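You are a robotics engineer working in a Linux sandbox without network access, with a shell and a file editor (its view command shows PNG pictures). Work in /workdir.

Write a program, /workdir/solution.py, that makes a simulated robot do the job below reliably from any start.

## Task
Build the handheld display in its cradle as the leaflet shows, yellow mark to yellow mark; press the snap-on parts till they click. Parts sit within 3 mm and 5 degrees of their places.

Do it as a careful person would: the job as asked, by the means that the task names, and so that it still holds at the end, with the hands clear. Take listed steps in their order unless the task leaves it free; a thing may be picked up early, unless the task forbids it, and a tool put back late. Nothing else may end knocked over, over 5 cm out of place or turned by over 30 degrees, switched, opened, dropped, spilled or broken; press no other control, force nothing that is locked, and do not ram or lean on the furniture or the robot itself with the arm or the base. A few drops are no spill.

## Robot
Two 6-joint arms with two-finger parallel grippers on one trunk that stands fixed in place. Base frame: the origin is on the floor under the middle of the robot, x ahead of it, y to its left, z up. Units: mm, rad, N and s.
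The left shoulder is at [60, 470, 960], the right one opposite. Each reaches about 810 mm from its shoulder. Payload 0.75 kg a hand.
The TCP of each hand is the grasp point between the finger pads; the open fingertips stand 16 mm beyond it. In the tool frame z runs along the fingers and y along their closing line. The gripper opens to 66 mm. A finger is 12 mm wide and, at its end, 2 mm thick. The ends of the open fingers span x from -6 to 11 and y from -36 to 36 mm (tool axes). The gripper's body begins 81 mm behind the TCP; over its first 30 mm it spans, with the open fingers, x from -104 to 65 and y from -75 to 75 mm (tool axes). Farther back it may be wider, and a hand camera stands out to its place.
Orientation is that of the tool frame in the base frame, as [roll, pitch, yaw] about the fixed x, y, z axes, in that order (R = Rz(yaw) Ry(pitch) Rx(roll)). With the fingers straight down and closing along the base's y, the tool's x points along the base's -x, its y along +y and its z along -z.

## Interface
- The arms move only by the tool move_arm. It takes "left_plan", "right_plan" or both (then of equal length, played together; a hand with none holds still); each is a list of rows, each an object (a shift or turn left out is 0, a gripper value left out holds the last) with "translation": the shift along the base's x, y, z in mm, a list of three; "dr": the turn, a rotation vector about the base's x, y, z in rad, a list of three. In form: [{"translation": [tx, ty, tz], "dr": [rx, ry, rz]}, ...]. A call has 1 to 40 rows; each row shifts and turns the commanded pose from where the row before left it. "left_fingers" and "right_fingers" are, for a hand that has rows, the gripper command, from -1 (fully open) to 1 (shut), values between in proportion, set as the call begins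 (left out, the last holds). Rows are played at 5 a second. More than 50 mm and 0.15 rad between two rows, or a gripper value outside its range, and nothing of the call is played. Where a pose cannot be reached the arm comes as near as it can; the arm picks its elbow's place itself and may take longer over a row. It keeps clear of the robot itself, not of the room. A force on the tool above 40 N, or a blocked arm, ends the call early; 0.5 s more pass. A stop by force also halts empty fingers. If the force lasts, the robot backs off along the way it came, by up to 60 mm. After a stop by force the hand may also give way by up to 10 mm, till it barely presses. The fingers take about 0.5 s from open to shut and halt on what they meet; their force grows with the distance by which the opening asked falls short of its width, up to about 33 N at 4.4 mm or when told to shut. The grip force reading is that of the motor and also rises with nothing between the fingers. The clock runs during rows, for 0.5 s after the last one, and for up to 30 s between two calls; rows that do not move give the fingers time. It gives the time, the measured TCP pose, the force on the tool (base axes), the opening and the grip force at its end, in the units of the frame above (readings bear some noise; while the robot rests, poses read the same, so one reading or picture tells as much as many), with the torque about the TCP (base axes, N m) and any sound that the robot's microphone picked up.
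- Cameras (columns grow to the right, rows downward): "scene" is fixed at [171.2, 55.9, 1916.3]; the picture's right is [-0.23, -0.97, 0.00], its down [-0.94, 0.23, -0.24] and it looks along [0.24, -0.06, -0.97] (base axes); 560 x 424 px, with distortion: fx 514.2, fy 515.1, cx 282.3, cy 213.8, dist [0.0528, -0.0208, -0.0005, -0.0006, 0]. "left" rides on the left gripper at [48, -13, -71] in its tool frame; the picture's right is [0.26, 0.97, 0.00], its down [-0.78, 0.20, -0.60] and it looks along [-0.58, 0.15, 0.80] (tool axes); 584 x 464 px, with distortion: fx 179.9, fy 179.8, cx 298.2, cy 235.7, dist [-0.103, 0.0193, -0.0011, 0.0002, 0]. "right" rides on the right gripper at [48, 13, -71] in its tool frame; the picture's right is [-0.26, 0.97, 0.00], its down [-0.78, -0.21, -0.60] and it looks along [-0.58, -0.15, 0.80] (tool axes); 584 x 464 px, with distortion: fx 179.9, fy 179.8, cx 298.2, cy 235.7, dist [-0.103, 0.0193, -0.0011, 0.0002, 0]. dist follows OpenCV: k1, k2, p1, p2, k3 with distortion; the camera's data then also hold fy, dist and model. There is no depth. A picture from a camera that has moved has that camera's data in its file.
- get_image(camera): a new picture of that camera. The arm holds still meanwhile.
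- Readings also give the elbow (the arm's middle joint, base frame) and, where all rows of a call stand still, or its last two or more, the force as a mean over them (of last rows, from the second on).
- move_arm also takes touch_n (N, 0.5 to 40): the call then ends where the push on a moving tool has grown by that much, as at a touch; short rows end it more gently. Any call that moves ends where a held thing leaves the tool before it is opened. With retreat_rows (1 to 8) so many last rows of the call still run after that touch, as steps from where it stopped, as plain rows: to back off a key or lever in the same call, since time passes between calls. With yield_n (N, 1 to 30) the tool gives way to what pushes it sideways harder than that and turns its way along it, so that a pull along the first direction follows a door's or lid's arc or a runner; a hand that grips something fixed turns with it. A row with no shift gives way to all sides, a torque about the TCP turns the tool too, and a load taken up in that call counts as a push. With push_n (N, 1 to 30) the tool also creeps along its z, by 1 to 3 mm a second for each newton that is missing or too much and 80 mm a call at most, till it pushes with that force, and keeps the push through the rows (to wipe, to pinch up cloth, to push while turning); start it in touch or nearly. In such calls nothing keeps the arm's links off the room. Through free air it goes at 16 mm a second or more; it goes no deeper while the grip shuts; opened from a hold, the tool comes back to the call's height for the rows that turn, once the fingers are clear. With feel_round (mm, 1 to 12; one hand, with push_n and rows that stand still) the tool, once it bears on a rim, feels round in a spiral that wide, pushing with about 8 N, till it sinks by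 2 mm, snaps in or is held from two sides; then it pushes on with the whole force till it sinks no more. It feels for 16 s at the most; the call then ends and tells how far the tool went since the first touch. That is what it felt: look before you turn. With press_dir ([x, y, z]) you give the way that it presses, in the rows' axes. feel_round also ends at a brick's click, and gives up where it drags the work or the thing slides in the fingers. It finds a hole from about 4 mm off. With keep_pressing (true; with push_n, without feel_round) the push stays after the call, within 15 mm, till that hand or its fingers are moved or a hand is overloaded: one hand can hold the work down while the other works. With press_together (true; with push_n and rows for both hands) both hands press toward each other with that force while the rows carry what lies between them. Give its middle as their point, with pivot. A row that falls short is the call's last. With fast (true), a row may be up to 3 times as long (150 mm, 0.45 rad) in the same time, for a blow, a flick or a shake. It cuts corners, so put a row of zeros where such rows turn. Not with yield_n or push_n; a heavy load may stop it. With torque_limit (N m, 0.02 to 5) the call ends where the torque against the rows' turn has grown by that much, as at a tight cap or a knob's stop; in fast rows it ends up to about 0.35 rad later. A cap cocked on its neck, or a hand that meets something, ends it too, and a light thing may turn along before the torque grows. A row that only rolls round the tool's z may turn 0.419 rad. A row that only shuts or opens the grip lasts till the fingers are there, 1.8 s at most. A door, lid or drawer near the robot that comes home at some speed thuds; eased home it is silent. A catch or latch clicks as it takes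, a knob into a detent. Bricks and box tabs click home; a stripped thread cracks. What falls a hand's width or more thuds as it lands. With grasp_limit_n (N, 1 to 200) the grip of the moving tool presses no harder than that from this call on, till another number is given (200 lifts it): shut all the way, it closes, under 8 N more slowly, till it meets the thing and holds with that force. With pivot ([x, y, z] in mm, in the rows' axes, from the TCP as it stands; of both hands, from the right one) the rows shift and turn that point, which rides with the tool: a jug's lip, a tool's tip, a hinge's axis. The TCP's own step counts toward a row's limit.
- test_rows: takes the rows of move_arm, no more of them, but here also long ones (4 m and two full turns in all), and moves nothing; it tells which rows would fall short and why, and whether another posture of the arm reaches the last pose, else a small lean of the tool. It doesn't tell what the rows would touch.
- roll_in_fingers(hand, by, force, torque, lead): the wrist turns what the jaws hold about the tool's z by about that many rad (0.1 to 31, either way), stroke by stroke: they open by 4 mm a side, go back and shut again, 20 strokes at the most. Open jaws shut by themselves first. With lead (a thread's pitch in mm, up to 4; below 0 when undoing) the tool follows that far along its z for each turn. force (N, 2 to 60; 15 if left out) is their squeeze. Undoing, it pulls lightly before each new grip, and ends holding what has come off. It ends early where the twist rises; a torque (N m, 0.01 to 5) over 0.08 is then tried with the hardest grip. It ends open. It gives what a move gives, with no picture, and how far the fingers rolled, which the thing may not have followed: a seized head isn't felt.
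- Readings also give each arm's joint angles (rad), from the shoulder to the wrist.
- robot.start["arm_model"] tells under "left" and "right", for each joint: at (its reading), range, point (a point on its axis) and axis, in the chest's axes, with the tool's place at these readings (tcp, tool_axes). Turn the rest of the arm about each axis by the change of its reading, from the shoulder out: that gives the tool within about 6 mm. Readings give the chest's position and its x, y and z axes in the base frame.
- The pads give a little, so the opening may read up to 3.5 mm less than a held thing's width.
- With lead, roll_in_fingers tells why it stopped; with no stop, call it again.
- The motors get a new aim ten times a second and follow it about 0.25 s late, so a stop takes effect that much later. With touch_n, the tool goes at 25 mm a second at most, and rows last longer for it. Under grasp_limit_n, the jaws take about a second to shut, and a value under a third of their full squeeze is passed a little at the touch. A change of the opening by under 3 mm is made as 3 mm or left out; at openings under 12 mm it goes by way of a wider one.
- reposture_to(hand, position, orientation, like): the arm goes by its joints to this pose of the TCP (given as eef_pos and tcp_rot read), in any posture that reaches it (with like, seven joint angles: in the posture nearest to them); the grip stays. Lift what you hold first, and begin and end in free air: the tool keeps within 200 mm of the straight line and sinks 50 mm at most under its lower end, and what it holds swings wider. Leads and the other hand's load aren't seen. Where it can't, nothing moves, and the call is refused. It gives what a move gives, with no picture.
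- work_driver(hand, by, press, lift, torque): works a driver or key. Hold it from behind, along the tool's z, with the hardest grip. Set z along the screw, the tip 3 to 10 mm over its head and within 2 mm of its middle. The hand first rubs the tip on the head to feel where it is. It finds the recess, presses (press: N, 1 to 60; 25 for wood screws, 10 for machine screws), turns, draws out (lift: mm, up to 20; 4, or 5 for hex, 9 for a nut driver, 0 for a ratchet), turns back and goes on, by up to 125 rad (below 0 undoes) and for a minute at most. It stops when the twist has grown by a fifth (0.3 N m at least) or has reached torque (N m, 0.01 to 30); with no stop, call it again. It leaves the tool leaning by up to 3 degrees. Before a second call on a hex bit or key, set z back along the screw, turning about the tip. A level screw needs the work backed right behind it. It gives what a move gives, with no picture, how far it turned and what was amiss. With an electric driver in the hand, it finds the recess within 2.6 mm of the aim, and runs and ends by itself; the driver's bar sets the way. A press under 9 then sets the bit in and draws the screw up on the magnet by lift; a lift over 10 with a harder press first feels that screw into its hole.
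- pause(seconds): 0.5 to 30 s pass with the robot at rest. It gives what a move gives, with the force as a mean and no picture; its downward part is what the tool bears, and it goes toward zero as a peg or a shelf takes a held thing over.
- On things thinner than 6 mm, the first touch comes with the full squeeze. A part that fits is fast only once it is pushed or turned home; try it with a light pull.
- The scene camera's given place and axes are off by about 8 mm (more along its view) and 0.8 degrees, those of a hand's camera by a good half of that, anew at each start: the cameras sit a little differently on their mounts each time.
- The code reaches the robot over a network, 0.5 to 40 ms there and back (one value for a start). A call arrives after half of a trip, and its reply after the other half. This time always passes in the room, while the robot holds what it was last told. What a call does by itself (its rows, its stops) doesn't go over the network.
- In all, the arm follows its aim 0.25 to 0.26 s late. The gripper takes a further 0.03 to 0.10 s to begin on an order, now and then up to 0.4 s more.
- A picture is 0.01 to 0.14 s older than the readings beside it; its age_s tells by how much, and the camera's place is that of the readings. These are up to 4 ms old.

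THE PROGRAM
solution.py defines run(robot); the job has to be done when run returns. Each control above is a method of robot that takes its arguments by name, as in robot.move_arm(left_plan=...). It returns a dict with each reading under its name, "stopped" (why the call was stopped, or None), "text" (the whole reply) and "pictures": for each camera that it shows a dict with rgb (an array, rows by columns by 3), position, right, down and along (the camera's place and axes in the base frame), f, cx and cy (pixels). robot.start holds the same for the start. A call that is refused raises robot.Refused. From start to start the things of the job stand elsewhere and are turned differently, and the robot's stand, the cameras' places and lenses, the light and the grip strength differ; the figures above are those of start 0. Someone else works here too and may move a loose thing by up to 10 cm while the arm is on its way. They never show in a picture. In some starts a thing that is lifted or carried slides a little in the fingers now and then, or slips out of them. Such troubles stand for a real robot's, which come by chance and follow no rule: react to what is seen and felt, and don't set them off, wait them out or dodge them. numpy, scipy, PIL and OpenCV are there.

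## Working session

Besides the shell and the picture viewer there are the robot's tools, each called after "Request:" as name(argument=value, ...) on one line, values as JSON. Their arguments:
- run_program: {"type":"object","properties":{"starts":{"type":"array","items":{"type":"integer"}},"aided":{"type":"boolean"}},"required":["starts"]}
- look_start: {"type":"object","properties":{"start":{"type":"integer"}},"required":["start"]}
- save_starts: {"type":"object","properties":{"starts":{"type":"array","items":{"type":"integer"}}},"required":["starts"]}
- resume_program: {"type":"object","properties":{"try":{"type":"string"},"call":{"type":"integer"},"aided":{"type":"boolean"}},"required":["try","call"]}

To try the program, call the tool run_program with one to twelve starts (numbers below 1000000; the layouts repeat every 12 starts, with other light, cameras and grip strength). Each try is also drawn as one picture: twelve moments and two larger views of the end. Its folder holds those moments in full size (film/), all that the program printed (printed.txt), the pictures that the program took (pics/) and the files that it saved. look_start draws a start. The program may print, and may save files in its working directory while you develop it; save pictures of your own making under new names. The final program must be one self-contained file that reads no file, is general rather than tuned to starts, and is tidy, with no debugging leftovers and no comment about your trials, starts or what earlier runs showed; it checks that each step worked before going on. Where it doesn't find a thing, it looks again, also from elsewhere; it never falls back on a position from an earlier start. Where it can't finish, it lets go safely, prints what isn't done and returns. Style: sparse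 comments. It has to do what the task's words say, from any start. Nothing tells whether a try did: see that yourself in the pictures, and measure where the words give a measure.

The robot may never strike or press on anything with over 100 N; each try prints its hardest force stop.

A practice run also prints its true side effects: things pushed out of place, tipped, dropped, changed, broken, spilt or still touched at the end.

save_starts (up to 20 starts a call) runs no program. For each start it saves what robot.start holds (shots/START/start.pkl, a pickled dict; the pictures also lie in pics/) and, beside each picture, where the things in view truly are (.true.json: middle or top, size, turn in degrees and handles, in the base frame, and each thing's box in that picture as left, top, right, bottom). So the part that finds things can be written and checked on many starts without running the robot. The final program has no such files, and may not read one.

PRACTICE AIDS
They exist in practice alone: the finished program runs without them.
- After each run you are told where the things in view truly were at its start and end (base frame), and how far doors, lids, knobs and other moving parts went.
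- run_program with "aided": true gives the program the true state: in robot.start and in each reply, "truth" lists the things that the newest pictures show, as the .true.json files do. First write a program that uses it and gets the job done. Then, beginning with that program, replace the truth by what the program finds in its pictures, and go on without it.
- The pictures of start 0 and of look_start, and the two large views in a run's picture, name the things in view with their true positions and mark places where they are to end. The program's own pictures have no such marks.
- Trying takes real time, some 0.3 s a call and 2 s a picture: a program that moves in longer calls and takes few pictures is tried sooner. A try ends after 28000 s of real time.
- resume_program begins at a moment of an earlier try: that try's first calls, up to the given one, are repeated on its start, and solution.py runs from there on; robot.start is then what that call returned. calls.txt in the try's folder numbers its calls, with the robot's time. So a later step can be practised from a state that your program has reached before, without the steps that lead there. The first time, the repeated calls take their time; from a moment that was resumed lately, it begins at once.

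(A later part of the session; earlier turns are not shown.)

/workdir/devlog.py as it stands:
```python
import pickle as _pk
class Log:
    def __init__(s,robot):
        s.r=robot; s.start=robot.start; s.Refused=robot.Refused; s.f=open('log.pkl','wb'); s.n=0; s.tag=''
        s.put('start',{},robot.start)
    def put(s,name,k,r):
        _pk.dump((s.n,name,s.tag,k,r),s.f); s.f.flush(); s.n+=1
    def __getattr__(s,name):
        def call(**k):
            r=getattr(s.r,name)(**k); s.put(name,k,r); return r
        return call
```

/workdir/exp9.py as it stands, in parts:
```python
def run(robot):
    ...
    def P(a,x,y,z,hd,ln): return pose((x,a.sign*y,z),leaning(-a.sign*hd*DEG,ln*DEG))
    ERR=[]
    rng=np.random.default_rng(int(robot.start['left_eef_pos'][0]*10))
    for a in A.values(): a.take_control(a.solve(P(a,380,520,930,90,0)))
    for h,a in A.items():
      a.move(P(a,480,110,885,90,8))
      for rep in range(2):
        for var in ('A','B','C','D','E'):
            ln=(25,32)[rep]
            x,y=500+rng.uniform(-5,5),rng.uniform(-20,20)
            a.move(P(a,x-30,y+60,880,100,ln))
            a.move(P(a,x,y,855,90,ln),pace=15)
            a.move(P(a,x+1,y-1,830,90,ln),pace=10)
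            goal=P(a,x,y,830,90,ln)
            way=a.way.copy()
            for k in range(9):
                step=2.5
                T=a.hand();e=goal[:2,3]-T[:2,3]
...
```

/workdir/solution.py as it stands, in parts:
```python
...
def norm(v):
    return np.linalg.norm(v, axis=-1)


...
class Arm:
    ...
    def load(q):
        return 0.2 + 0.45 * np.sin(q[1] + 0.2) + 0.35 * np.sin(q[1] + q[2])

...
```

Request:
run_program(starts=[108,109,110])

```text
start 108: the program crashed; ended at 10 s after 4 calls; force stops 0; side effects: none; picture: runs/015_start108/film.png
truly, at the start (base frame, mm): back shell middle [356.0, -126.0, 752.0], turned -111.0 degrees; round speaker middle [441.0, -402.0, 745.0], turned -122.0 degrees; white spacer middle [631.0, -244.0, 752.0], turned -87.0 degrees; white spacer middle [634.0, -296.0, 752.0], turned -87.0 degrees; white spacer middle [636.0, -348.0, 752.0], turned -87.0 degrees; white spacer middle [639.0, -400.0, 752.0], turned -87.0 degrees; circuit board middle [342.0, 342.0, 771.0], turned -100.0 degrees; light guide middle [434.0, 365.0, 758.0], turned -105.0 degrees; diffuser middle [414.0, 275.0, 757.0], turned -102.0 degrees; black screen middle [395.0, 185.0, 758.0], turned -99.0 degrees; battery middle [372.0, -347.0, 745.0], turned -84.0 degrees; backlight frame middle [311.0, 200.0, 763.0], turned -102.0 degrees; steel bezel middle [497.0, 257.0, 756.0], turned -102.0 degrees; front cover middle [475.0, -222.0, 751.0], turned -102.0 degrees; red key cap middle [681.0, -241.0, 752.0], turned -87.0 degrees; yellow key cap middle [684.0, -293.0, 752.0], turned -87.0 degrees
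truly, at the end (base frame, mm): back shell middle [356.0, -126.0, 752.0], turned -111.0 degrees; round speaker middle [441.0, -402.0, 745.0], turned -122.0 degrees; circuit board middle [342.0, 342.0, 771.0], turned -100.0 degrees; light guide middle [434.0, 365.0, 758.0], turned -105.0 degrees; diffuser middle [414.0, 275.0, 757.0], turned -102.0 degrees; black screen middle [395.0, 185.0, 758.0], turned -99.0 degrees; battery middle [372.0, -347.0, 745.0], turned -84.0 degrees; backlight frame middle [311.0, 200.0, 763.0], turned -102.0 degrees; steel bezel middle [497.0, 257.0, 756.0], turned -102.0 degrees; front cover middle [475.0, -222.0, 751.0], turned -102.0 degrees; black wheel cap middle [689.0, -397.0, 754.0], turned -87.0 degrees; panel holder middle [414.0, 275.0, 748.0], turned -102.0 degrees; display leaflet middle [765.0, 57.0, 873.0], turned -92.0 degrees; tare key middle [409.0, -852.0, 791.0], slid to -0.0 (shut 0.0, open 2.0); peg holder middle [660.0, -320.0, 745.0], turned -87.0 degrees; bench scale middle [335.0, -910.0, 778.0], turned 90.0 degrees
truly, parts that move: tare key slides from 0 (shut) to 2 (open) mm: -0 at the start, -0 to -0 on the way, -0 at the end
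Traceback (most recent call last):
  File "solution.py", line 708, in run
    a.move(P(a,x,y,855,90,ln),pace=15)
    ~~~~~~^^^^^^^^^^^^^^^^^^^^^^^^^^^^
  File "solution.py", line 661, in move
    raise Trouble("a pose is out of reach")
<run_path>.Trouble: a pose is out of reach

start 109: the program crashed; ended at 23 s after 16 calls; force stops 0; side effects: none; picture: runs/015_start109/film.png
truly, at the start (base frame, mm): back shell middle [367.0, -188.0, 752.0], turned -75.0 degrees; round speaker middle [514.0, -385.0, 745.0], turned -105.0 degrees; white spacer middle [628.0, -217.0, 752.0], turned -86.0 degrees; white spacer middle [631.0, -269.0, 752.0], turned -86.0 degrees; white spacer middle [634.0, -320.0, 752.0], turned -86.0 degrees; white spacer middle [637.0, -372.0, 752.0], turned -86.0 degrees; circuit board middle [401.0, 339.0, 771.0], turned -74.0 degrees; light guide middle [474.0, 400.0, 758.0], turned -79.0 degrees; diffuser middle [496.0, 311.0, 757.0], turned -76.0 degrees; black screen middle [518.0, 221.0, 758.0], turned -73.0 degrees; battery middle [462.0, -358.0, 745.0], turned -94.0 degrees; backlight frame middle [436.0, 198.0, 763.0], turned -76.0 degrees; steel bezel middle [578.0, 331.0, 756.0], turned -76.0 degrees; front cover middle [525.0, -208.0, 751.0], turned -97.0 degrees; red key cap middle [677.0, -213.0, 752.0], turned -86.0 degrees; yellow key cap middle [681.0, -265.0, 752.0], turned -86.0 degrees
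truly, at the end (base frame, mm): back shell middle [367.0, -188.0, 752.0], turned -75.0 degrees; round speaker middle [514.0, -385.0, 745.0], turned -105.0 degrees; white spacer middle [628.0, -217.0, 752.0], turned -86.0 degrees; white spacer middle [631.0, -269.0, 752.0], turned -86.0 degrees; white spacer middle [634.0, -320.0, 752.0], turned -86.0 degrees; white spacer middle [637.0, -372.0, 752.0], turned -86.0 degrees; circuit board middle [401.0, 339.0, 771.0], turned -74.0 degrees; light guide middle [474.0, 400.0, 758.0], turned -79.0 degrees; diffuser middle [496.0, 311.0, 757.0], turned -76.0 degrees; black screen middle [518.0, 221.0, 758.0], turned -73.0 degrees; battery middle [462.0, -358.0, 745.0], turned -94.0 degrees; backlight frame middle [436.0, 198.0, 763.0], turned -76.0 degrees; steel bezel middle [578.0, 331.0, 756.0], turned -76.0 degrees; front cover middle [525.0, -208.0, 751.0], turned -97.0 degrees; red key cap middle [677.0, -213.0, 752.0], turned -86.0 degrees; yellow key cap middle [681.0, -265.0, 752.0], turned -86.0 degrees
Traceback (most recent call last):
  File "solution.py", line 708, in run
    a.move(P(a,x,y,855,90,ln),pace=15)
    ~~~~~~^^^^^^^^^^^^^^^^^^^^^^^^^^^^
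  File "solution.py", line 661, in move
    raise Trouble("a pose is out of reach")
<run_path>.Trouble: a pose is out of reach

start 110: the program crashed; ended at 61 s after 52 calls; force stops 0; side effects: none; picture: runs/015_start110/film.png
truly, at the start (base frame, mm): back shell middle [398.0, -260.0, 752.0], turned -73.0 degrees; round speaker middle [557.0, -339.0, 745.0], turned -88.0 degrees; white spacer middle [611.0, -257.0, 752.0], turned -87.0 degrees; white spacer middle [614.0, -309.0, 752.0], turned -87.0 degrees; white spacer middle [617.0, -361.0, 752.0], turned -87.0 degrees; white spacer middle [619.0, -413.0, 752.0], turned -87.0 degrees; circuit board middle [398.0, 345.0, 771.0], turned -71.0 degrees; light guide middle [467.0, 410.0, 758.0], turned -76.0 degrees; diffuser middle [494.0, 322.0, 757.0], turned -73.0 degrees; black screen middle [520.0, 233.0, 758.0], turned -70.0 degrees; battery middle [456.0, -430.0, 745.0], turned -109.0 degrees; backlight frame middle [439.0, 206.0, 763.0], turned -73.0 degrees; steel bezel middle [575.0, 346.0, 756.0], turned -73.0 degrees; front cover middle [517.0, -217.0, 751.0], turned -70.0 degrees; red key cap middle [661.0, -255.0, 752.0], turned -87.0 degrees; yellow key cap middle [664.0, -307.0, 752.0], turned -87.0 degrees
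truly, at the end (base frame, mm): back shell middle [398.0, -260.0, 752.0], turned -73.0 degrees; white spacer middle [611.0, -257.0, 752.0], turned -87.0 degrees; white spacer middle [614.0, -309.0, 752.0], turned -87.0 degrees; circuit board middle [398.0, 345.0, 771.0], turned -71.0 degrees; light guide middle [467.0, 410.0, 758.0], turned -76.0 degrees; diffuser middle [494.0, 322.0, 757.0], turned -73.0 degrees; black screen middle [520.0, 233.0, 758.0], turned -70.0 degrees; battery middle [456.0, -430.0, 745.0], turned -109.0 degrees; backlight frame middle [439.0, 206.0, 763.0], turned -73.0 degrees; steel bezel middle [575.0, 346.0, 756.0], turned -73.0 degrees; front cover middle [517.0, -217.0, 751.0], turned -70.0 degrees; red key cap middle [661.0, -255.0, 752.0], turned -87.0 degrees; yellow key cap middle [664.0, -307.0, 752.0], turned -87.0 degrees; green key cap middle [666.0, -359.0, 752.0], turned -87.0 degrees; black wheel cap middle [669.0, -411.0, 754.0], turned -87.0 degrees; panel holder middle [494.0, 322.0, 748.0], turned -73.0 degrees
Traceback (most recent call last):
  File "solution.py", line 708, in run
    a.move(P(a,x,y,855,90,ln),pace=15)
    ~~~~~~^^^^^^^^^^^^^^^^^^^^^^^^^^^^
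  File "solution.py", line 661, in move
    raise Trouble("a pose is out of reach")
<run_path>.Trouble: a pose is out of reach
```

```bash
cd /workdir && sed -i 's/ln=(25,32)\[rep\]/ln=(29,36)[rep]/; s/x,y=500+rng.uniform(-5,5),rng.uniform(-20,20)/x,y=495+rng.uniform(-5,5),rng.uniform(0,20)/' exp9.py && cat src/a_* src/b_* src/c_* src/d_* src/e_* src/f_* devlog.py exp9.py > solution.py
cat > t8.py <<'EOF'
import sys,glob,pickle,numpy as np
E=[e for d in glob.glob(sys.argv[1]) for e in pickle.load(open(d+'/err.pkl','rb'))]
np.set_printoptions(precision=2,suppress=True,linewidth=200)
def rt(e):
    s=1 if e[0]=='left' else -1
    r=np.array([435,-460*s]);r=r/np.linalg.norm(r);t=np.array([-r[1],r[0]])*s
    return [e[4][:2]@r,e[4][:2]@t,e[4][2]]
for ln in sorted({e[2] for e in E}):
  for var in sorted({e[1] for e in E}):
    X=np.array([rt(e) for e in E if e[1]==var and e[2]==ln]);n=max(e[3] for e in E)+1;X=X.reshape(-1,n,3)
    R=np.array([e[4][3:] for e in E if e[1]==var and e[2]==ln]).reshape(-1,n,3)*1000
    print(ln,var,'rad rms',np.sqrt((X[...,0]**2).mean(0)),'tan rms',np.sqrt((X[...,1]**2).mean(0)),'dz',np.diff(X[...,2],axis=1)[:,2:].mean().round(2),np.diff(X[...,2],axis=1)[:,2:].std().round(2),'rot',R[:,-1].std(0))
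    if len(sys.argv)>2:
        for x in X: print('   ',x[:,0],x[:,1],np.diff(x[:,2]))
EOF
```

```text
(no output)
```

Request:
run_program(starts=[108,109,110])

```text
start 108: the program ran to its end; ended at 277 s after 248 calls; force stops 0; side effects: none; picture: runs/016_start108/film.png
truly, at the start (base frame, mm): back shell middle [356.0, -126.0, 752.0], turned -111.0 degrees; round speaker middle [441.0, -402.0, 745.0], turned -122.0 degrees; white spacer middle [631.0, -244.0, 752.0], turned -87.0 degrees; white spacer middle [634.0, -296.0, 752.0], turned -87.0 degrees; white spacer middle [636.0, -348.0, 752.0], turned -87.0 degrees; white spacer middle [639.0, -400.0, 752.0], turned -87.0 degrees; circuit board middle [342.0, 342.0, 771.0], turned -100.0 degrees; light guide middle [434.0, 365.0, 758.0], turned -105.0 degrees; diffuser middle [414.0, 275.0, 757.0], turned -102.0 degrees; black screen middle [395.0, 185.0, 758.0], turned -99.0 degrees; battery middle [372.0, -347.0, 745.0], turned -84.0 degrees; backlight frame middle [311.0, 200.0, 763.0], turned -102.0 degrees; steel bezel middle [497.0, 257.0, 756.0], turned -102.0 degrees; front cover middle [475.0, -222.0, 751.0], turned -102.0 degrees; red key cap middle [681.0, -241.0, 752.0], turned -87.0 degrees; yellow key cap middle [684.0, -293.0, 752.0], turned -87.0 degrees
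truly, at the end (base frame, mm): back shell middle [356.0, -126.0, 752.0], turned -111.0 degrees; round speaker middle [441.0, -402.0, 745.0], turned -122.0 degrees; circuit board middle [342.0, 342.0, 771.0], turned -100.0 degrees; light guide middle [434.0, 365.0, 758.0], turned -105.0 degrees; diffuser middle [414.0, 275.0, 757.0], turned -102.0 degrees; black screen middle [395.0, 185.0, 758.0], turned -99.0 degrees; battery middle [372.0, -347.0, 745.0], turned -84.0 degrees; backlight frame middle [311.0, 200.0, 763.0], turned -102.0 degrees; steel bezel middle [497.0, 257.0, 756.0], turned -102.0 degrees; front cover middle [475.0, -222.0, 751.0], turned -102.0 degrees; black wheel cap middle [689.0, -397.0, 754.0], turned -87.0 degrees; panel holder middle [414.0, 275.0, 748.0], turned -102.0 degrees; tare key middle [409.0, -852.0, 791.0], slid to -0.0 (shut 0.0, open 2.0); peg holder middle [660.0, -320.0, 745.0], turned -87.0 degrees; bench scale middle [335.0, -910.0, 778.0], turned 90.0 degrees
truly, parts that move: tare key slides from 0 (shut) to 2 (open) mm: -0 at the start, -0 to -0 on the way, -0 at the end

start 109: the program ran to its end; ended at 278 s after 248 calls; force stops 0; side effects: none; picture: runs/016_start109/film.png
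truly, at the start (base frame, mm): back shell middle [367.0, -188.0, 752.0], turned -75.0 degrees; round speaker middle [514.0, -385.0, 745.0], turned -105.0 degrees; white spacer middle [628.0, -217.0, 752.0], turned -86.0 degrees; white spacer middle [631.0, -269.0, 752.0], turned -86.0 degrees; white spacer middle [634.0, -320.0, 752.0], turned -86.0 degrees; white spacer middle [637.0, -372.0, 752.0], turned -86.0 degrees; circuit board middle [401.0, 339.0, 771.0], turned -74.0 degrees; light guide middle [474.0, 400.0, 758.0], turned -79.0 degrees; diffuser middle [496.0, 311.0, 757.0], turned -76.0 degrees; black screen middle [518.0, 221.0, 758.0], turned -73.0 degrees; battery middle [462.0, -358.0, 745.0], turned -94.0 degrees; backlight frame middle [436.0, 198.0, 763.0], turned -76.0 degrees; steel bezel middle [578.0, 331.0, 756.0], turned -76.0 degrees; front cover middle [525.0, -208.0, 751.0], turned -97.0 degrees; red key cap middle [677.0, -213.0, 752.0], turned -86.0 degrees; yellow key cap middle [681.0, -265.0, 752.0], turned -86.0 degrees
truly, at the end (base frame, mm): back shell middle [367.0, -188.0, 752.0], turned -75.0 degrees; round speaker middle [514.0, -385.0, 745.0], turned -105.0 degrees; white spacer middle [628.0, -217.0, 752.0], turned -86.0 degrees; white spacer middle [631.0, -269.0, 752.0], turned -86.0 degrees; white spacer middle [634.0, -320.0, 752.0], turned -86.0 degrees; white spacer middle [637.0, -372.0, 752.0], turned -86.0 degrees; circuit board middle [401.0, 339.0, 771.0], turned -74.0 degrees; light guide middle [474.0, 400.0, 758.0], turned -79.0 degrees; diffuser middle [496.0, 311.0, 757.0], turned -76.0 degrees; black screen middle [518.0, 221.0, 758.0], turned -73.0 degrees; battery middle [462.0, -358.0, 745.0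], turned -94.0 degrees; backlight frame middle [436.0, 198.0, 763.0], turned -76.0 degrees; steel bezel middle [578.0, 331.0, 756.0], turned -76.0 degrees; front cover middle [525.0, -208.0, 751.0], turned -97.0 degrees; red key cap middle [677.0, -213.0, 752.0], turned -86.0 degrees; yellow key cap middle [681.0, -265.0, 752.0], turned -86.0 degrees

start 110: the program ran to its end; ended at 281 s after 248 calls; force stops 0; side effects: none; picture: runs/016_start110/film.png
truly, at the start (base frame, mm): back shell middle [398.0, -260.0, 752.0], turned -73.0 degrees; round speaker middle [557.0, -339.0, 745.0], turned -88.0 degrees; white spacer middle [611.0, -257.0, 752.0], turned -87.0 degrees; white spacer middle [614.0, -309.0, 752.0], turned -87.0 degrees; white spacer middle [617.0, -361.0, 752.0], turned -87.0 degrees; white spacer middle [619.0, -413.0, 752.0], turned -87.0 degrees; circuit board middle [398.0, 345.0, 771.0], turned -71.0 degrees; light guide middle [467.0, 410.0, 758.0], turned -76.0 degrees; diffuser middle [494.0, 322.0, 757.0], turned -73.0 degrees; black screen middle [520.0, 233.0, 758.0], turned -70.0 degrees; battery middle [456.0, -430.0, 745.0], turned -109.0 degrees; backlight frame middle [439.0, 206.0, 763.0], turned -73.0 degrees; steel bezel middle [575.0, 346.0, 756.0], turned -73.0 degrees; front cover middle [517.0, -217.0, 751.0], turned -70.0 degrees; red key cap middle [661.0, -255.0, 752.0], turned -87.0 degrees; yellow key cap middle [664.0, -307.0, 752.0], turned -87.0 degrees
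truly, at the end (base frame, mm): back shell middle [398.0, -260.0, 752.0], turned -73.0 degrees; white spacer middle [611.0, -257.0, 752.0], turned -87.0 degrees; white spacer middle [614.0, -309.0, 752.0], turned -87.0 degrees; circuit board middle [398.0, 345.0, 771.0], turned -71.0 degrees; light guide middle [467.0, 410.0, 758.0], turned -76.0 degrees; diffuser middle [494.0, 322.0, 757.0], turned -73.0 degrees; black screen middle [520.0, 233.0, 758.0], turned -70.0 degrees; battery middle [456.0, -430.0, 745.0], turned -109.0 degrees; backlight frame middle [439.0, 206.0, 763.0], turned -73.0 degrees; steel bezel middle [575.0, 346.0, 756.0], turned -73.0 degrees; front cover middle [517.0, -217.0, 751.0], turned -70.0 degrees; red key cap middle [661.0, -255.0, 752.0], turned -87.0 degrees; yellow key cap middle [664.0, -307.0, 752.0], turned -87.0 degrees; green key cap middle [666.0, -359.0, 752.0], turned -87.0 degrees; black wheel cap middle [669.0, -411.0, 754.0], turned -87.0 degrees; panel holder middle [494.0, 322.0, 748.0], turned -73.0 degrees
```

```bash
cd /workdir && python3 t8.py 'runs/016*' v
```

```text
29 A rad rms [1.04 0.86 0.55 0.68 0.68 1.04 1.23 1.19 1.07] tan rms [0.61 0.39 0.52 0.56 0.52 0.6  0.53 0.62 0.64] dz -2.76 1.16 rot [4.27 4.81 4.6 ]
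    [ 0.42  0.83  0.59 -0.04 -0.95 -1.15 -1.62 -2.28 -1.36] [-0.1  -0.3  -0.51 -0.46 -0.42 -0.64 -0.72 -0.88 -0.71] [-0.4  -1.69 -2.5  -4.12 -2.47 -4.12 -4.22 -2.89]
    [ 0.57  0.52  0.59  0.89 -0.1  -0.34 -0.6  -0.37 -0.82] [0.03 0.03 0.31 0.33 0.29 0.56 0.27 0.15 0.13] [-0.71 -2.89 -1.13 -3.19 -2.71 -3.77 -1.24 -3.17]
    [ 0.68  0.93  0.77  0.77 -0.3  -0.25 -0.56 -1.47 -1.92] [ 0.35  0.23 -0.2  -0.14 -0.23 -0.44 -0.52 -0.48 -0.91] [-0.12 -2.29 -1.8  -3.11 -2.18 -2.24 -4.7  -4.6 ]
    [ 0.35  0.61 -0.38 -1.15 -1.34 -1.7  -1.14 -0.89  0.15] [-0.36 -0.34 -0.72 -0.81 -0.82 -0.91 -0.89 -0.95 -0.57] [-1.89 -3.23 -4.5  -3.47 -3.22 -2.97 -2.92 -2.41]
    [-2.11 -1.14 -0.63 -0.15  0.05  1.44  2.12  0.11  0.81] [-1.05 -0.8  -0.85 -0.92 -0.77 -0.61 -0.14 -0.54 -0.52] [-2.48 -1.9  -2.7  -1.92  0.41 -1.2  -4.49 -0.6 ]
    [ 0.95  0.94  0.02  0.07  0.03 -0.05  0.13  0.36  0.11] [ 0.95  0.16 -0.07 -0.08 -0.22 -0.22 -0.14 -0.27 -0.71] [-1.11 -2.6  -1.8  -3.29 -1.73 -2.48 -2.61 -3.2 ]
29 B rad rms [0.81 0.5  0.9  1.4  0.95 1.14 1.4  1.04 1.08] tan rms [0.49 0.63 0.87 0.64 0.7  0.7  0.34 0.2  0.3 ] dz -2.58 1.59 rot [7.75 2.85 4.48]
    [-0.77 -1.16  1.26 -0.39 -0.97 -1.61  1.5   0.26  0.31] [ 0.96  1.01  1.51  0.41 -0.25 -0.27 -0.17 -0.28 -0.21] [-2.48 -1.01 -4.19 -1.89 -4.24  0.2  -4.87  0.  ]
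    [ 0.83  0.14 -0.28 -1.07 -1.64 -1.45 -0.84  0.35  0.73] [ 0.18 -0.19 -0.13 -0.23 -0.38 -0.08  0.14  0.31  0.05] [-2.62 -2.88 -3.91 -3.69 -4.81 -2.71 -1.06 -1.93]
    [ 0.5   0.11 -1.13 -1.45 -1.02 -0.89  2.02  2.06  1.89] [-0.36 -0.23 -0.54 -0.69 -1.09 -0.96  0.19  0.12 -0.67] [-1.63 -5.32 -4.28 -2.71 -2.48 -1.02 -0.47 -0.83]
    [ 0.81 -0.32 -0.81 -1.75 -0.43 -0.4  -0.22 -0.13 -0.11] [ 0.07 -0.68 -1.04 -1.14 -0.85 -0.5  -0.21  0.07 -0.07] [-3.21 -1.8  -5.8  -2.68 -2.28 -2.52 -2.8  -2.19]
    [ 0.63 -0.   -0.68 -1.47 -0.47  1.34  1.6  -0.52 -1.45] [-0.55 -0.49 -0.51 -0.46 -0.56 -1.16 -0.42 -0.14 -0.16] [-4.5  -3.1  -4.38 -3.93  0.72 -2.12 -4.18 -3.1 ]
    [ 1.15 -0.11 -0.88 -1.74 -0.59  0.64  1.47  1.36  0.83] [ 0.24  0.78  0.75  0.51  0.69  0.59  0.61  0.19 -0.03] [-5.02 -3.38 -4.72 -2.99 -1.51 -0.37 -1.5  -1.8 ]
29 C rad rms [1.22 0.91 0.75 1.01 1.06 1.22 1.06 0.72 1.4 ] tan rms [0.74 0.52 0.47 0.93 0.48 0.51 0.48 0.57 0.39] dz -2.4 1.65 rot [6.52 4.35 2.55]
    [-2.05 -1.18 -1.5   1.84  0.7  -0.31 -0.68 -1.5   1.74] [-0.91 -0.1   0.76  1.98  0.11 -0.35 -0.57 -0.74 -0.58] [-3.5  -3.59  0.4  -2.8  -2.59 -3.12 -4.91 -0.26]
    [-0.04 -1.67  0.37  0.06  0.91  1.16  0.51 -0.3  -0.54] [-0.49 -0.67  0.1  -0.19 -0.03  0.11 -0.11  0.    0.34] [-4.99 -0.5  -2.27 -0.03 -1.98 -2.79 -1.22 -3.48]
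    [ 1.03  0.37  0.09 -0.4  -1.05 -1.61 -0.98 -0.6   2.47] [-1.22 -0.72 -0.59 -0.27 -0.27  0.36  0.73  1.02  0.61] [-2.97 -1.72 -2.68 -3.43 -4.39 -3.71 -2.29  0.4 ]
    [-0.87 -0.18 -0.67 -1.52 -0.25  1.28  1.34 -0.46 -1.1 ] [-0.49  0.2  -0.57 -0.95 -0.57  1.02  0.25  0.48 -0.03] [-3.4  -0.8  -4.41 -2.39 -3.9  -0.5  -2.   -3.  ]
    [ 0.41  0.04  0.39  0.23 -2.07  0.5   1.01  0.41  0.2 ] [-0.64 -0.65  0.08  0.27 -0.58  0.41  0.64 -0.14 -0.08] [-1.58 -1.39 -2.92 -7.5  -0.02 -1.3  -2.61 -1.01]
    [-1.66 -0.81 -0.62 -0.49 -0.06  1.75  1.52  0.18 -1.02] [-0.2  -0.45 -0.24 -0.46 -0.79 -0.25 -0.19 -0.29 -0.31] [-2.8  -2.91 -3.7  -2.09 -0.41 -2.29 -1.1  -4.1 ]
29 D rad rms [0.95 0.61 0.78 1.18 0.93 1.15 0.78 1.13 1.36] tan rms [0.45 0.53 0.5  0.53 0.49 0.48 0.44 0.65 0.55] dz -2.52 1.26 rot [10.01  3.56  0.97]
    [-1.51  0.37  0.48  1.04 -0.37 -0.42  0.13  0.58  0.88] [-0.65 -0.88 -0.94 -0.79 -0.83 -0.69 -0.26 -0.11 -0.44] [-0.91 -2.52 -1.61 -5.69 -2.09 -1.39 -0.81 -2.27]
    [ 1.16 -0.21 -1.12 -1.28 -1.34 -1.9  -1.33 -1.91 -1.77] [-0.2  -0.24 -0.61 -0.89 -0.61 -0.62 -0.61 -0.69 -0.56] [-2.51 -4.49 -1.9  -2.49 -3.5  -0.01 -3.32 -1.99]
    [ 0.27 -0.1   0.22 -1.   -0.42 -0.88 -0.34 -0.38 -1.58] [-0.4  -0.56 -0.17 -0.28 -0.05  0.02  0.1   0.23  0.13] [-1.11 -2.58 -4.21 -0.66 -3.3  -1.93 -1.53 -5.58]
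    [ 0.64 -0.6  -0.44 -0.49 -0.43 -0.21 -0.6  -1.51 -1.55] [-0.24 -0.2  -0.19  0.01  0.23  0.02 -0.54 -1.06 -0.93] [-4.18 -0.39 -2.74 -1.97 -2.51 -3.51 -4.1  -2.17]
    [0.7  1.11 0.71 0.77 0.9  1.06 0.71 0.11 0.94] [-0.47  0.2   0.25  0.33  0.33  0.39 -0.18 -0.42 -0.32] [-1.78 -1.53 -2.6  -1.69 -3.09 -3.82 -2.42 -1.15]
    [ 0.93 -0.68 -1.2  -1.94 -1.46 -1.48 -0.96 -1.13 -1.21] [0.54 0.7  0.34 0.24 0.47 0.61 0.63 0.84 0.55] [-4.1  -2.6  -3.49 -0.22 -2.91 -2.17 -2.7  -3.14]
29 E rad rms [0.69 1.4  1.19 0.95 1.14 1.77 0.91 0.56 1.33] tan rms [0.63 0.98 0.9  0.81 1.07 0.85 0.75 0.54 0.63] dz -2.46 1.3 rot [10.8   3.78  2.08]
    [ 0.65 -0.79 -0.51 -1.19 -1.19  0.05 -0.43  0.15 -0.02] [-0.77 -0.74 -0.59 -0.46 -1.04 -0.29  0.41  0.63  0.49] [-2.61 -1.5  -4.12 -2.5  -3.39 -3.68 -2.23 -3.69]
    [ 0.64 -2.6  -0.04  0.04  0.08  0.65  0.21 -0.03  0.45] [ 0.16 -1.71 -1.42 -1.05  0.27  0.78  1.2   0.77  0.62] [-5.92 -1.6  -2.78 -1.53 -1.56 -3.71 -2.02 -1.1 ]
    [-0.94 -1.62 -0.3  -0.34  2.31  0.34  0.2  -0.25 -0.89] [-0.9  -1.07 -0.8   0.19  1.24  0.77 -0.16 -0.18 -0.26] [-4.9  -1.89 -2.59 -2.49 -1.71 -0.42 -2.59 -3.61]
    [ 0.87  0.21 -1.13 -1.63 -0.94  2.8   1.37 -0.45 -0.99] [-0.42 -0.43  0.45  1.42  1.66  1.42 -0.63 -0.81 -1.11] [-1.93 -5.2  -4.58 -1.82 -1.49 -2.39 -1.29 -1.73]
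    [ 0.57 -0.81 -2.1   1.    0.26 -0.14  0.26 -0.57 -1.79] [-0.87 -0.98 -1.23  0.63  1.1   1.03  1.18  0.23 -0.63] [-1.39 -6.11 -0.58 -2.63 -2.47 -0.33 -3.59 -5.11]
    [-0.22 -1.02 -1.58 -0.52 -0.2   3.21  1.64 -1.11 -2.32] [ 0.08  0.18 -0.32 -0.45 -0.42  0.02  0.11  0.09 -0.22] [-3.22 -4.51 -4.98 -2.1   0.61 -1.8  -2.89 -3.73]
36 A rad rms [1.39 0.77 0.5  0.31 0.28 0.65 0.92 1.39 1.7 ] tan rms [0.59 0.54 0.57 0.56 0.65 0.66 0.75 0.68 0.69] dz -3.08 1.06 rot [3.59 5.74 4.19]
    [ 1.86  1.1   0.71  0.4  -0.09  0.37 -0.68 -1.71 -2.62] [-0.52 -0.75 -0.77 -0.92 -1.14 -1.06 -1.02 -0.24 -0.19] [-2.9  -1.82 -1.68 -3.81 -1.17 -2.21 -4.42 -5.31]
    [ 2.17  0.44  0.36  0.5  -0.04  0.07  0.1   0.04  0.27] [-0.13 -0.38 -0.6  -0.66 -0.83 -0.75 -0.59 -0.79 -0.65] [-3.42 -1.41 -2.21 -3.21 -1.97 -2.59 -2.62 -2.69]
    [ 0.94  0.78 -0.05 -0.12 -0.21  0.03 -0.3  -0.78 -1.21] [-1.16 -0.89 -0.63 -0.64 -0.3  -0.49  0.8   0.72  0.71] [-1.91 -2.51 -2.98 -1.67 -2.62 -3.2  -3.29 -4.49]
    [ 1.28  0.77  0.36 -0.08 -0.59 -1.29 -1.44 -1.42 -1.27] [-0.64 -0.31 -0.67 -0.03  0.3   0.14  0.55  0.41  0.41] [-2.1  -1.68 -2.33 -4.09 -4.4  -2.91 -4.19 -1.71]
    [ 0.24  0.51  0.78 -0.22 -0.2  -0.24 -1.19 -1.73 -0.77] [-0.05  0.03  0.31  0.15  0.14 -0.07 -0.16 -0.04 -0.36] [-0.27 -1.61 -3.5  -1.71 -2.8  -4.59 -4.62 -1.49]
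    [ 0.88  0.82  0.39  0.3  -0.14 -0.8  -0.99 -1.77 -2.57] [-0.2  -0.4  -0.28 -0.42 -0.58 -0.81 -1.01 -1.19 -1.28] [-0.89 -2.3  -2.73 -2.17 -4.2  -3.19 -4.12 -4.  ]
36 B rad rms [1.45 0.75 1.05 1.41 0.76 0.71 1.17 1.41 1.25] tan rms [0.32 0.62 0.69 0.96 1.11 0.52 0.65 0.64 0.74] dz -2.47 1.61 rot [4.17 4.   2.52]
    [ 1.4  -0.69 -1.09 -1.31 -0.67  0.26  1.32  1.43  1.28] [-0.01 -0.08 -0.29 -0.65 -1.05 -0.53 -0.22 -0.   -0.99] [-4.8  -2.38 -4.5  -2.54 -2.1   0.12 -2.11 -2.07]
    [ 1.84 -0.21 -1.51 -2.38 -0.73 -0.55  0.33  0.85  0.52] [-0.67 -0.39 -0.62  0.65  1.26  0.77  1.22  1.35  0.86] [-3.32 -3.89 -4.62 -2.07 -3.   -1.4  -2.3  -1.91]
    [ 1.53 -1.06 -1.18  0.48  0.57 -1.   -1.41 -0.95  2.21] [-0.22 -0.36 -0.44 -0.17 -0.04 -0.23 -0.23  0.29  0.94] [-5.79 -1.59 -1.51 -1.59 -6.2  -2.2  -3.37  1.25]
    [ 1.25 -0.72 -0.9  -1.98 -0.66 -0.38  0.45  0.75  1.5 ] [ 0.21 -0.06 -0.13 -0.17 -0.83  0.08  0.39  0.41  0.5 ] [-4.76 -0.72 -4.72 -2.55 -3.14 -0.71 -1.91 -0.28]
    [-0.32 -0.93 -0.92  0.54  1.3   1.22 -1.28 -1.42  0.21] [ 0.3  -0.73 -0.58 -1.53 -1.59 -0.78 -0.65 -0.09  0.66] [-4.09 -1.6  -2.89  0.31 -2.12 -5.5  -3.01 -2.39]
    [ 1.82  0.54 -0.22 -0.2   0.04  0.15 -1.59 -2.4   0.58] [ 0.08  1.23  1.35  1.5   1.23  0.24 -0.59 -0.65 -0.06] [-1.9  -1.75 -2.29 -3.2  -2.58 -5.11 -4.21 -0.58]
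36 C rad rms [0.87 0.48 1.16 1.27 0.74 1.04 0.87 0.91 1.4 ] tan rms [0.79 0.57 0.64 0.57 0.66 0.78 0.83 0.34 0.31] dz -2.67 1.71 rot [10.47  6.44  4.04]
    [ 0.72  0.16 -0.23  0.3   0.05  1.34 -0.67 -0.8  -2.13] [-0.35 -0.5   0.42  0.44  0.57  0.94 -0.29 -0.32 -0.41] [-2.48 -2.4  -2.89 -2.72 -0.07 -5.72 -1.09 -5.51]
    [-0.59 -0.18  0.59  0.4   0.78 -0.46 -0.75 -1.41 -2.19] [-1.27 -0.69 -0.66 -0.12  0.4   0.44  0.28  0.19  0.38] [-2.49 -1.71 -3.31 -1.57 -5.35 -1.39 -4.1  -4.97]
    [-0.09 -0.49 -1.27 -1.99  0.59  1.23  1.34 -0.72  1.03] [-0.44 -0.59 -0.95 -0.56 -0.11  0.93  1.    0.1  -0.27] [-1.9  -4.68 -3.52 -1.29 -0.9  -2.68 -4.21 -0.01]
    [ 0.85 -0.86 -2.06 -1.09  1.11  1.09  0.6   0.28 -0.56] [-0.62 -0.54 -0.78 -1.17  0.1   0.93  1.7   0.7   0.19] [-3.59 -6.5  -3.07 -0.12 -1.94 -2.08 -2.8  -3.4 ]
    [-1.58  0.45  1.34 -1.87  0.53  1.31  0.06 -1.02 -0.92] [-0.89  0.16  0.32  0.11  1.38  0.89  0.15 -0.16 -0.02] [-0.88 -0.43 -6.61 -0.28 -0.48 -3.14 -3.6  -3.8 ]
    [ 0.67  0.37 -0.17 -0.88 -0.92  0.34  1.19  0.81  0.48] [-0.82 -0.75 -0.48  0.18  0.46 -0.21 -0.18 -0.12  0.39] [-2.18 -2.7  -4.11 -2.68 -1.31 -0.58 -2.14 -2.56]
36 D rad rms [1.33 0.93 1.   1.38 1.35 1.61 1.72 1.75 1.89] tan rms [0.64 0.49 0.67 0.84 0.81 0.97 0.88 0.99 1.02] dz -2.74 1.53 rot [14.51  4.29  2.33]
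    [ 1.42  0.39 -0.3  -1.24 -1.2  -2.5  -3.56 -2.95 -3.03] [-1.03 -0.57 -0.69 -0.79 -0.59 -0.12 -0.09 -1.06 -0.65] [-1.03 -2.78 -3.53 -1.49 -5.2  -3.89 -0.43 -2.17]
    [ 2.3   1.92  1.72  1.77  1.61  1.79 -0.01 -0.34 -0.76] [0.14 0.28 0.72 1.2  1.34 1.63 1.08 1.28 1.54] [-1.11 -1.58 -1.28 -3.81 -1.53 -6.17 -1.82 -3.57]
    [ 0.98  0.04 -0.99 -0.74 -0.66 -0.33 -0.28 -1.22 -2.29] [-0.27 -0.43 -0.67 -0.52 -0.35 -0.4  -0.67 -0.34 -0.73] [-4.12 -3.2  -0.19 -3.02 -2.19 -2.8  -2.93 -5.68]
    [ 1.4  -0.9  -1.18 -2.31 -2.07 -0.8  -0.65 -0.58 -0.8 ] [0.31 0.46 0.45 0.2  0.28 0.53 0.33 0.13 0.26] [-5.61 -2.11 -4.21 -2.35  0.69 -2.32 -2.97 -2.52]
    [ 0.6  -0.71 -0.78 -0.72 -0.91 -1.54 -0.75 -1.25 -1.87] [ 0.19 -0.34 -0.85 -1.05 -0.99 -1.21 -1.04 -1.26 -1.08] [-4.   -0.9  -1.31 -2.6  -5.11 -1.07 -2.49 -3.02]
    [ 0.34 -0.11  0.09 -0.67 -1.19 -1.72 -2.   -2.49 -1.48] [-1.07 -0.74 -0.59 -0.85 -0.8  -1.01 -1.37 -1.19 -1.29] [-1.45 -2.37 -3.3  -3.97 -3.63 -2.99 -3.7  -0.21]
36 E rad rms [0.86 0.78 1.25 1.63 0.48 1.51 1.49 0.47 1.33] tan rms [0.44 0.51 0.91 0.89 0.53 0.57 0.7  0.24 0.25] dz -2.64 1.57 rot [11.3   2.2   3.05]
    [ 0.45 -0.1  -0.96 -1.87 -0.66  1.98 -0.17 -0.29 -0.23] [-0.48 -0.64 -0.8  -0.78 -0.54  0.67  0.42  0.2   0.27] [-1.42 -4.3  -4.3  -3.4  -1.7  -1.81 -1.08 -4.2 ]
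    [-0.8  -1.74  0.64  0.4   0.3   0.54 -1.24  0.73 -0.73] [-0.32 -0.49 -0.28 -0.56 -0.93 -1.05 -1.39  0.44 -0.1 ] [-4.63  0.11 -3.   -0.89 -2.08 -5.43  0.01 -5.52]
    [ 0.79  0.16 -2.19 -2.22  0.37  1.32  2.11  0.39 -2.41] [ 0.15  0.2  -0.64 -1.55 -0.5  -0.35  0.05  0.21  0.4 ] [-0.61 -6.   -5.   -1.61 -0.3  -1.15 -3.24 -4.5 ]
    [ 0.89 -0.28 -1.03 -1.7   0.13  1.24  0.94  0.58 -1.52] [ 0.67 -0.14 -0.22 -0.32  0.03  0.47 -0.1  -0.05 -0.24] [-2.29 -3.39 -3.41 -2.91 -1.79 -2.79 -1.21 -3.91]
    [-0.68  0.12  0.75  1.4   0.72 -1.38 -1.13 -0.32 -0.1 ] [-0.58 -0.92 -1.94 -1.07  0.1   0.04  0.81 -0.06  0.09] [-3.7  -1.28 -0.7  -2.09 -3.7  -2.52 -4.1  -3.18]
    [ 1.32  0.71 -1.26 -1.61 -0.4   2.06  2.28 -0.34 -1.42] [-0.08 -0.2  -0.27 -0.48 -0.52 -0.09 -0.44 -0.27 -0.24] [-1.91 -4.09 -4.12 -2.68  0.68 -0.39 -2.51 -4.59]
```

```bash
cd /workdir && python3 -c "
import pickle,glob,numpy as np
np.set_printoptions(precision=1,suppress=True,linewidth=200)
E=[e for d in sorted(glob.glob('runs/016*')) for e in pickle.load(open(d+'/err.pkl','rb'))]
for var in 'DA':
  X=[e for e in E if e[1]==var]
  for i in range(0,54,9):
    S=X[i:i+9]
    print(var,S[0][0],S[0][2],S[0][6].round(2).tolist())
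    for j in range(6): print('   q%d lag'%(j+1),np.array([e[5][j] for e in S])*1000,' moved',np.diff([e[6][j] for e in S])*1000)
"
```

```text
D left 29 [0.7, 0.99, 0.82, 0.44, 1.04, 2.11]
   q1 lag [0.9 1.3 0.4 0.3 0.4 0.3 0.4 0.1 0.2]  moved [-0.2 -0.8 -0.1  0.1 -0.1  0.1 -0.3  0.1]
   q2 lag [9.  6.5 6.4 8.7 5.9 6.7 5.8 1.7 5.8]  moved [1.6 4.1 6.6 1.4 5.1 3.3 0.1 8.4]
   q3 lag [ 4.5  4.9  6.3  5.9  5.7  6.2  6.7 12.3 13.2]  moved [ 0.4  1.4 -0.3 -0.2  0.5  0.5  5.6  0.9]
   q4 lag [-1.6 -0.7  1.4  0.3 -0.9 -1.7 -1.5  0.2 -0.8]  moved [ 1.5  2.9 -0.3 -0.3  0.1  1.1  2.6 -0.1]
   q5 lag [-0.6  1.7 -1.4  3.6  2.7  3.7  0.9 -3.1 -1.4]  moved [ 0.5 -6.   2.  -4.  -2.1 -6.  -7.2 -1.6]
   q6 lag [-0.   1.  -2.8 -1.3 -2.8 -2.5 -3.6 -7.7 -6. ]  moved [-0.6 -5.4 -0.2 -3.2 -1.5 -2.9 -5.9 -0.2]
D left 36 [0.68, 0.92, 1.0, 0.63, 0.89, 1.93]
   q1 lag [-1.7 -1.1 -1.1 -1.  -1.2 -0.6 -0.3 -0.6 -0.3]  moved [ 0.1  0.   0.1 -0.2  0.6  0.3 -0.3  0.4]
   q2 lag [2.2 4.7 5.4 1.2 2.1 1.5 2.  2.1 6.9]  moved [6.3 5.1 0.2 5.3 3.8 4.9 4.6 9.2]
   q3 lag [11.4 11.8 11.3 11.9 12.  12.1 12.5 11.7 12. ]  moved [ 0.4 -0.5  0.6  0.1  0.1  0.4 -0.9  0.3]
   q4 lag [ 1.2  1.7 -0.8 -2.3 -1.8 -2.9 -1.6 -6.7 -7.4]  moved [-0.2 -0.8  0.2  2.3  0.8  3.2 -3.2  1.3]
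   q5 lag [-6.2 -7.7 -2.2 -1.6 -2.9 -4.9 -5.9 -0.7  0.6]  moved [-0.   2.6 -2.5 -4.4 -5.1 -4.2  2.  -2. ]
   q6 lag [-6.  -6.3 -3.5 -2.7 -5.1 -3.6 -4.   2.5  2. ]  moved [ 0.4  0.  -2.  -5.2 -1.4 -3.4  3.4 -3.6]
D right 29 [0.71, 0.97, 0.86, 0.45, 1.01, 2.1]
   q1 lag [-1.1 -0.3 -0.1 -0.2 -0.1 -0.1  0.3  0.3 -0.1]  moved [ 0.4  0.2 -0.1  0.1  0.1  0.3  0.1 -0.4]
   q2 lag [ 3.5  3.4 -0.4 -0.7 -2.1 -1.5 -0.2  2.3  1.9]  moved [3.9 0.5 4.  2.8 4.9 5.5 6.8 4. ]
   q3 lag [10.7 15.6 16.1 17.5 18.4 17.6 18.6 18.5 18.1]  moved [ 4.9  0.5  1.4  0.9 -0.8  1.  -0.1 -0.4]
   q4 lag [-1.5 -3.4 -4.6 -4.9 -6.4 -5.  -3.  -1.6 -1.1]  moved [-1.9 -0.3  0.6 -0.6  2.3  3.   2.4  1.6]
   q5 lag [ -5.9  -9.1  -8.   -9.5 -10.3 -10.6 -10.6  -7.3  -6.1]  moved [-3.2 -2.  -4.5 -3.9 -3.4 -3.2  0.  -2.1]
   q6 lag [-3.2 -1.1  0.6 -1.7 -0.  -1.4 -1.  -1.1 -1.3]  moved [ 1.6 -0.  -4.  -0.  -3.2 -1.4 -2.  -2.2]
D right 36 [0.66, 0.93, 0.98, 0.63, 0.91, 1.93]
   q1 lag [0.3 0.1 0.1 0.2 0.1 0.2 0.5 0.6 0.3]  moved [ 0.  -0.   0.1 -0.   0.1  0.3  0.2 -0.4]
   q2 lag [3.1 6.  5.7 7.7 8.  3.  3.1 4.  3.7]  moved [ 6.3  4.1  6.3  4.7 -0.6  4.6  5.3  4.1]
   q3 lag [ 7.1 10.3  8.8  9.4  8.3  8.9  8.2  8.5  9. ]  moved [ 3.2 -1.5  0.6 -1.   0.6 -0.8  0.3  0.5]
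   q4 lag [ -4.3  -7.2  -9.2 -10.9 -11.1  -9.6  -9.3  -7.7  -7.6]  moved [-5.2 -0.4 -0.   1.5  3.2  2.1  3.4  2. ]
   q5 lag [-2.5 -3.5  0.1  3.6  3.5 -0.3 -0.1 -1.3 -0.5]  moved [ 2.2  0.6  0.5 -3.2 -7.  -2.9 -4.4 -2.5]
   q6 lag [-0.1  3.2  6.2  6.6  4.6  4.   3.3  1.4  0.6]  moved [ 6.7  0.2 -2.4 -4.8 -3.5 -3.6 -4.9 -3.9]
D left 29 [0.68, 0.94, 0.93, 0.47, 1.0, 2.05]
   q1 lag [-3.  -2.1 -2.  -2.1 -2.  -2.1 -2.4 -2.1 -1.5]  moved [ 0.2  0.  -0.   0.1 -0.1 -0.2  0.3  0.6]
   q2 lag [6.1 6.6 6.2 5.2 9.6 9.5 7.7 4.4 4.4]  moved [5.5 4.  3.3 8.7 4.3 2.5 1.1 4.3]
   q3 lag [12.   6.1  7.2  6.8  7.2  5.6  5.6  6.6  6.3]  moved [-5.9  1.1 -0.3  0.4 -1.7  0.1  0.9 -0.3]
   q4 lag [-0.1  0.3  1.3  1.6 -0.8 -2.1 -2.9 -4.2 -3.7]  moved [ 3.9  1.9  1.3 -1.3 -0.2  0.3 -0.2  1.6]
   q5 lag [-1.5  3.1  1.4 -0.4  2.8  5.2  3.3  1.8  0.8]  moved [-5.  -4.7 -4.8  0.1 -0.8 -5.2 -4.8 -4.3]
   q6 lag [-4.4 -0.6 -0.5 -3.8 -2.2 -0.2 -0.3  1.6 -1.5]  moved [-2.9 -1.7 -5.1 -0.3 -0.  -2.1 -0.1 -5.2]
D left 36 [0.66, 0.91, 1.02, 0.64, 0.9, 1.91]
   q1 lag [-0.5  0.3  0.2  0.3 -0.1 -0.  -0.2  0.2 -0.5]  moved [-0.9 -0.1  0.1 -0.4  0.1 -0.2  0.4 -0.7]
   q2 lag [9.5 6.7 6.4 6.3 3.4 6.2 7.6 5.3 5. ]  moved [0.9 4.1 4.3 1.5 7.2 5.9 2.2 4.1]
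   q3 lag [-2.3 -2.1 -1.3  1.4  4.4  5.4  5.9  5.2  4.5]  moved [ 0.3  0.7  2.8  3.   1.   0.5 -0.7 -0.7]
   q4 lag [ 2.3  0.9 -0.3 -1.6  0.1 -6.5 -8.9 -3.5 -4.4]  moved [-2.8  0.4  0.4  3.4 -4.8 -0.6  7.3  1.1]
   q5 lag [-2.  -1.3  1.5  2.3  0.2  1.8  5.2  6.5  8.1]  moved [ 4.2 -0.1 -2.2 -5.1 -1.5  0.3 -2.1 -1.7]
   q6 lag [-6.  -6.7 -3.8 -6.  -9.2  2.7  7.3  1.6  2.4]  moved [ 0.2  0.2 -5.  -6.1  9.1  1.6 -8.8 -2.3]
A left 29 [0.71, 0.97, 0.87, 0.45, 1.0, 2.09]
   q1 lag [-1.7 -1.7 -1.3 -1.3 -1.1 -0.6 -0.5 -0.2  0.5]  moved [ 0.2  0.6 -0.3  0.1  0.2 -0.2 -0.1  0.4]
   q2 lag [9.6 8.3 8.  8.5 6.6 4.8 4.1 6.3 7. ]  moved [ 0.2  0.8  2.2 -0.2  2.6  3.7  7.3  8.2]
   q3 lag [ 4.3 -0.8 -0.4 -3.6  2.1  4.8  4.9  7.  12.2]  moved [ 0.4  6.9  2.2 10.9  2.7  0.2  0.4 -1. ]
   q4 lag [-5.9 -7.2 -6.2 -6.4 -5.9 -5.  -4.9 -5.8 -4.6]  moved [0.7 3.1 2.  2.7 2.3 1.6 0.3 1.7]
   q5 lag [ 0.3  4.8  2.8  4.7  1.9 -0.1  2.5  4.   2.4]  moved [-1.9 -8.8 -4.3 -9.  -5.8 -1.2 -1.5 -2.7]
   q6 lag [-0.3  0.7  0.   1.   1.1  0.7 -0.6  0.9 -0.2]  moved [-2.4 -4.6 -3.  -3.9 -3.  -4.1 -0.8 -2.1]
A left 36 [0.67, 0.92, 1.0, 0.64, 0.9, 1.91]
   q1 lag [1.  1.8 2.6 3.1 3.1 3.7 1.7 1.1 0.5]  moved [-0.3 -0.1 -0.1 -0.6  0.4 -2.4  0.2  0.1]
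   q2 lag [6.  7.1 4.3 5.6 3.2 3.6 4.8 5.6 7.5]  moved [ 3.3 -0.3  5.6  2.   4.9  5.4  5.3  7.5]
   q3 lag [5.8 0.9 6.4 5.1 7.1 6.9 6.8 7.  9.4]  moved [-0.4  9.3 -0.7  2.1 -0.3  0.4  0.2  0.2]
   q4 lag [ 1.9 -1.7 -2.5 -2.8 -2.9 -2.8 -2.3 -3.9 -3.8]  moved [-0.1  2.5  2.1  2.2  2.4  3.   0.5  1.6]
   q5 lag [-0.4  3.4 -0.6  0.5  0.1 -0.8  0.3  2.3  1.5]  moved [-1.  -8.6 -2.4 -3.8 -4.2 -2.5 -2.  -3.9]
   q6 lag [-7.6  2.7 -0.3  1.   2.1  2.3 -0.4  2.6  2.2]  moved [ 4.  -8.7 -2.8 -3.  -3.5 -6.8  0.2 -2.3]
A right 29 [0.7, 0.93, 0.94, 0.47, 0.98, 2.06]
   q1 lag [-2.6 -2.4 -1.6 -0.9 -0.6 -0.1  0.5  1.4  1.7]  moved [-0.2  0.4  0.2 -0.4 -0.1  0.   0.2 -0.4]
   q2 lag [2.2 3.1 1.7 4.2 3.8 2.7 3.1 2.4 4.7]  moved [3.6 0.8 7.2 6.2 5.9 8.4 6.  8.5]
   q3 lag [10.1  6.7 11.8 12.5 16.4 20.6 21.1 23.9 19. ]  moved [-0.1  9.4  0.3 -0.3 -0.9 -6.5 -1.8 -8.4]
   q4 lag [-1.6 -1.2 -0.5 -2.1 -0.6 -0.3 -0.5 -0.3 -1.2]  moved [ 2.3  2.8 -0.1  2.4  1.1  0.2  1.1  0.2]
   q5 lag [-2.1 -0.4 -3.  -1.1 -2.2 -1.8 -1.5 -3.4 -1.7]  moved [-3.4 -8.3 -1.7 -2.9 -1.1 -0.3 -3.5 -0.4]
   q6 lag [-1.6 -1.6 -2.6  0.  -2.7 -1.9 -3.5 -3.7 -1. ]  moved [-3.6 -5.  -0.3 -4.6 -0.9 -2.9 -2.   0.4]
A right 36 [0.67, 0.92, 1.0, 0.63, 0.89, 1.91]
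   q1 lag [3.9 4.2 4.8 4.2 3.9 3.6 2.5 2.2 1.8]  moved [-0.4  0.3 -1.3 -0.3  0.  -0.8  0.3  0.2]
   q2 lag [ 2.9  2.2  0.1 -0.8  1.6  3.7  2.2  3.7  0.5]  moved [0.5 0.3 2.5 6.5 7.2 5.3 8.5 3.9]
   q3 lag [12.3 12.4 14.2 15.3 14.9 16.4 20.5 22.9 26.1]  moved [ 6.4  6.   3.3  0.3  0.2 -0.4 -2.6 -1.9]
   q4 lag [-2.1 -3.  -1.7 -1.5 -3.8 -4.1 -3.1 -2.7 -3.3]  moved [2.9 4.6 3.1 0.  1.5 2.  1.3 0.2]
   q5 lag [-7.  -7.9 -8.7 -8.3 -7.2 -5.7 -6.2 -7.2 -6.6]  moved [-6.5 -5.9 -3.6 -2.8 -1.7 -2.4 -2.9 -1.2]
   q6 lag [-2.3 -0.9 -1.3 -3.2 -0.5 -0.1 -2.7 -2.7 -2.1]  moved [-5.1 -5.9 -6.8 -1.  -2.2 -4.1 -0.9 -0.3]
A left 29 [0.7, 0.95, 0.91, 0.46, 0.99, 2.07]
   q1 lag [-2.7 -2.1 -1.5 -1.3 -0.9 -0.5 -0.1  0.3  0.8]  moved [ 0.5  0.2 -0.3  0.   0.1 -0.  -0.1  0. ]
   q2 lag [9.5 6.8 5.9 5.  6.1 4.1 4.2 4.3 3.8]  moved [-0.2  0.7  1.5  4.9  4.1  6.7  7.9  9. ]
   q3 lag [ 3.3  2.1  1.4  2.9  5.4  9.  13.9 18.6 20.8]  moved [ 2.5  4.8  5.7  3.5  0.5  0.5 -2.  -8. ]
   q4 lag [-2.  -2.4 -2.5 -2.1 -3.5 -2.8 -2.1 -1.9 -2.1]  moved [ 1.5  2.1  2.5  0.2  1.7  1.5  0.7 -0.2]
   q5 lag [ 0.7  0.8  1.4  1.6  1.9  1.9  0.4  1.4 -0.3]  moved [-5.4 -5.5 -5.3 -3.9 -2.5 -3.2  0.2 -0.9]
   q6 lag [-1.4 -2.2 -2.6 -2.1 -0.8 -1.1 -2.6 -3.2 -2.7]  moved [-4.3 -4.6 -3.5 -1.8 -2.2 -3.2 -1.6  0.2]
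A left 36 [0.68, 0.92, 1.0, 0.64, 0.89, 1.92]
   q1 lag [-3.4 -2.9 -2.2 -1.3 -0.2  0.6  1.4  0.4  0.1]  moved [-0.2 -0.1  0.1  0.2 -0.2 -0.2 -1.8 -0.3]
   q2 lag [7.3 9.1 8.4 6.5 9.5 6.8 3.2 4.2 4.8]  moved [1.8 1.2 0.8 6.4 1.9 0.  6.8 8.5]
   q3 lag [ 0.4 -1.3 -2.4 -1.1 -3.2 -1.5  4.2  7.8 15.1]  moved [ 7.   4.2  4.8 -0.1  1.6  7.4  1.   0.7]
   q4 lag [-0.3  0.9  0.   0.3 -1.2  0.5  0.2  0.5  1.8]  moved [5.7 2.8 3.6 1.5 4.2 2.7 2.1 1.9]
   q5 lag [5.3 5.8 6.6 5.8 7.9 5.3 4.1 5.5 3.8]  moved [-6.1 -4.4 -5.4 -1.8 -5.6 -4.9 -0.6 -2.7]
   q6 lag [-2.2 -1.8  0.4  0.8  1.4 -1.3 -1.9 -1.9 -2.5]  moved [-7.  -4.1 -5.2 -4.6 -7.2 -5.8 -3.3 -1.6]
```

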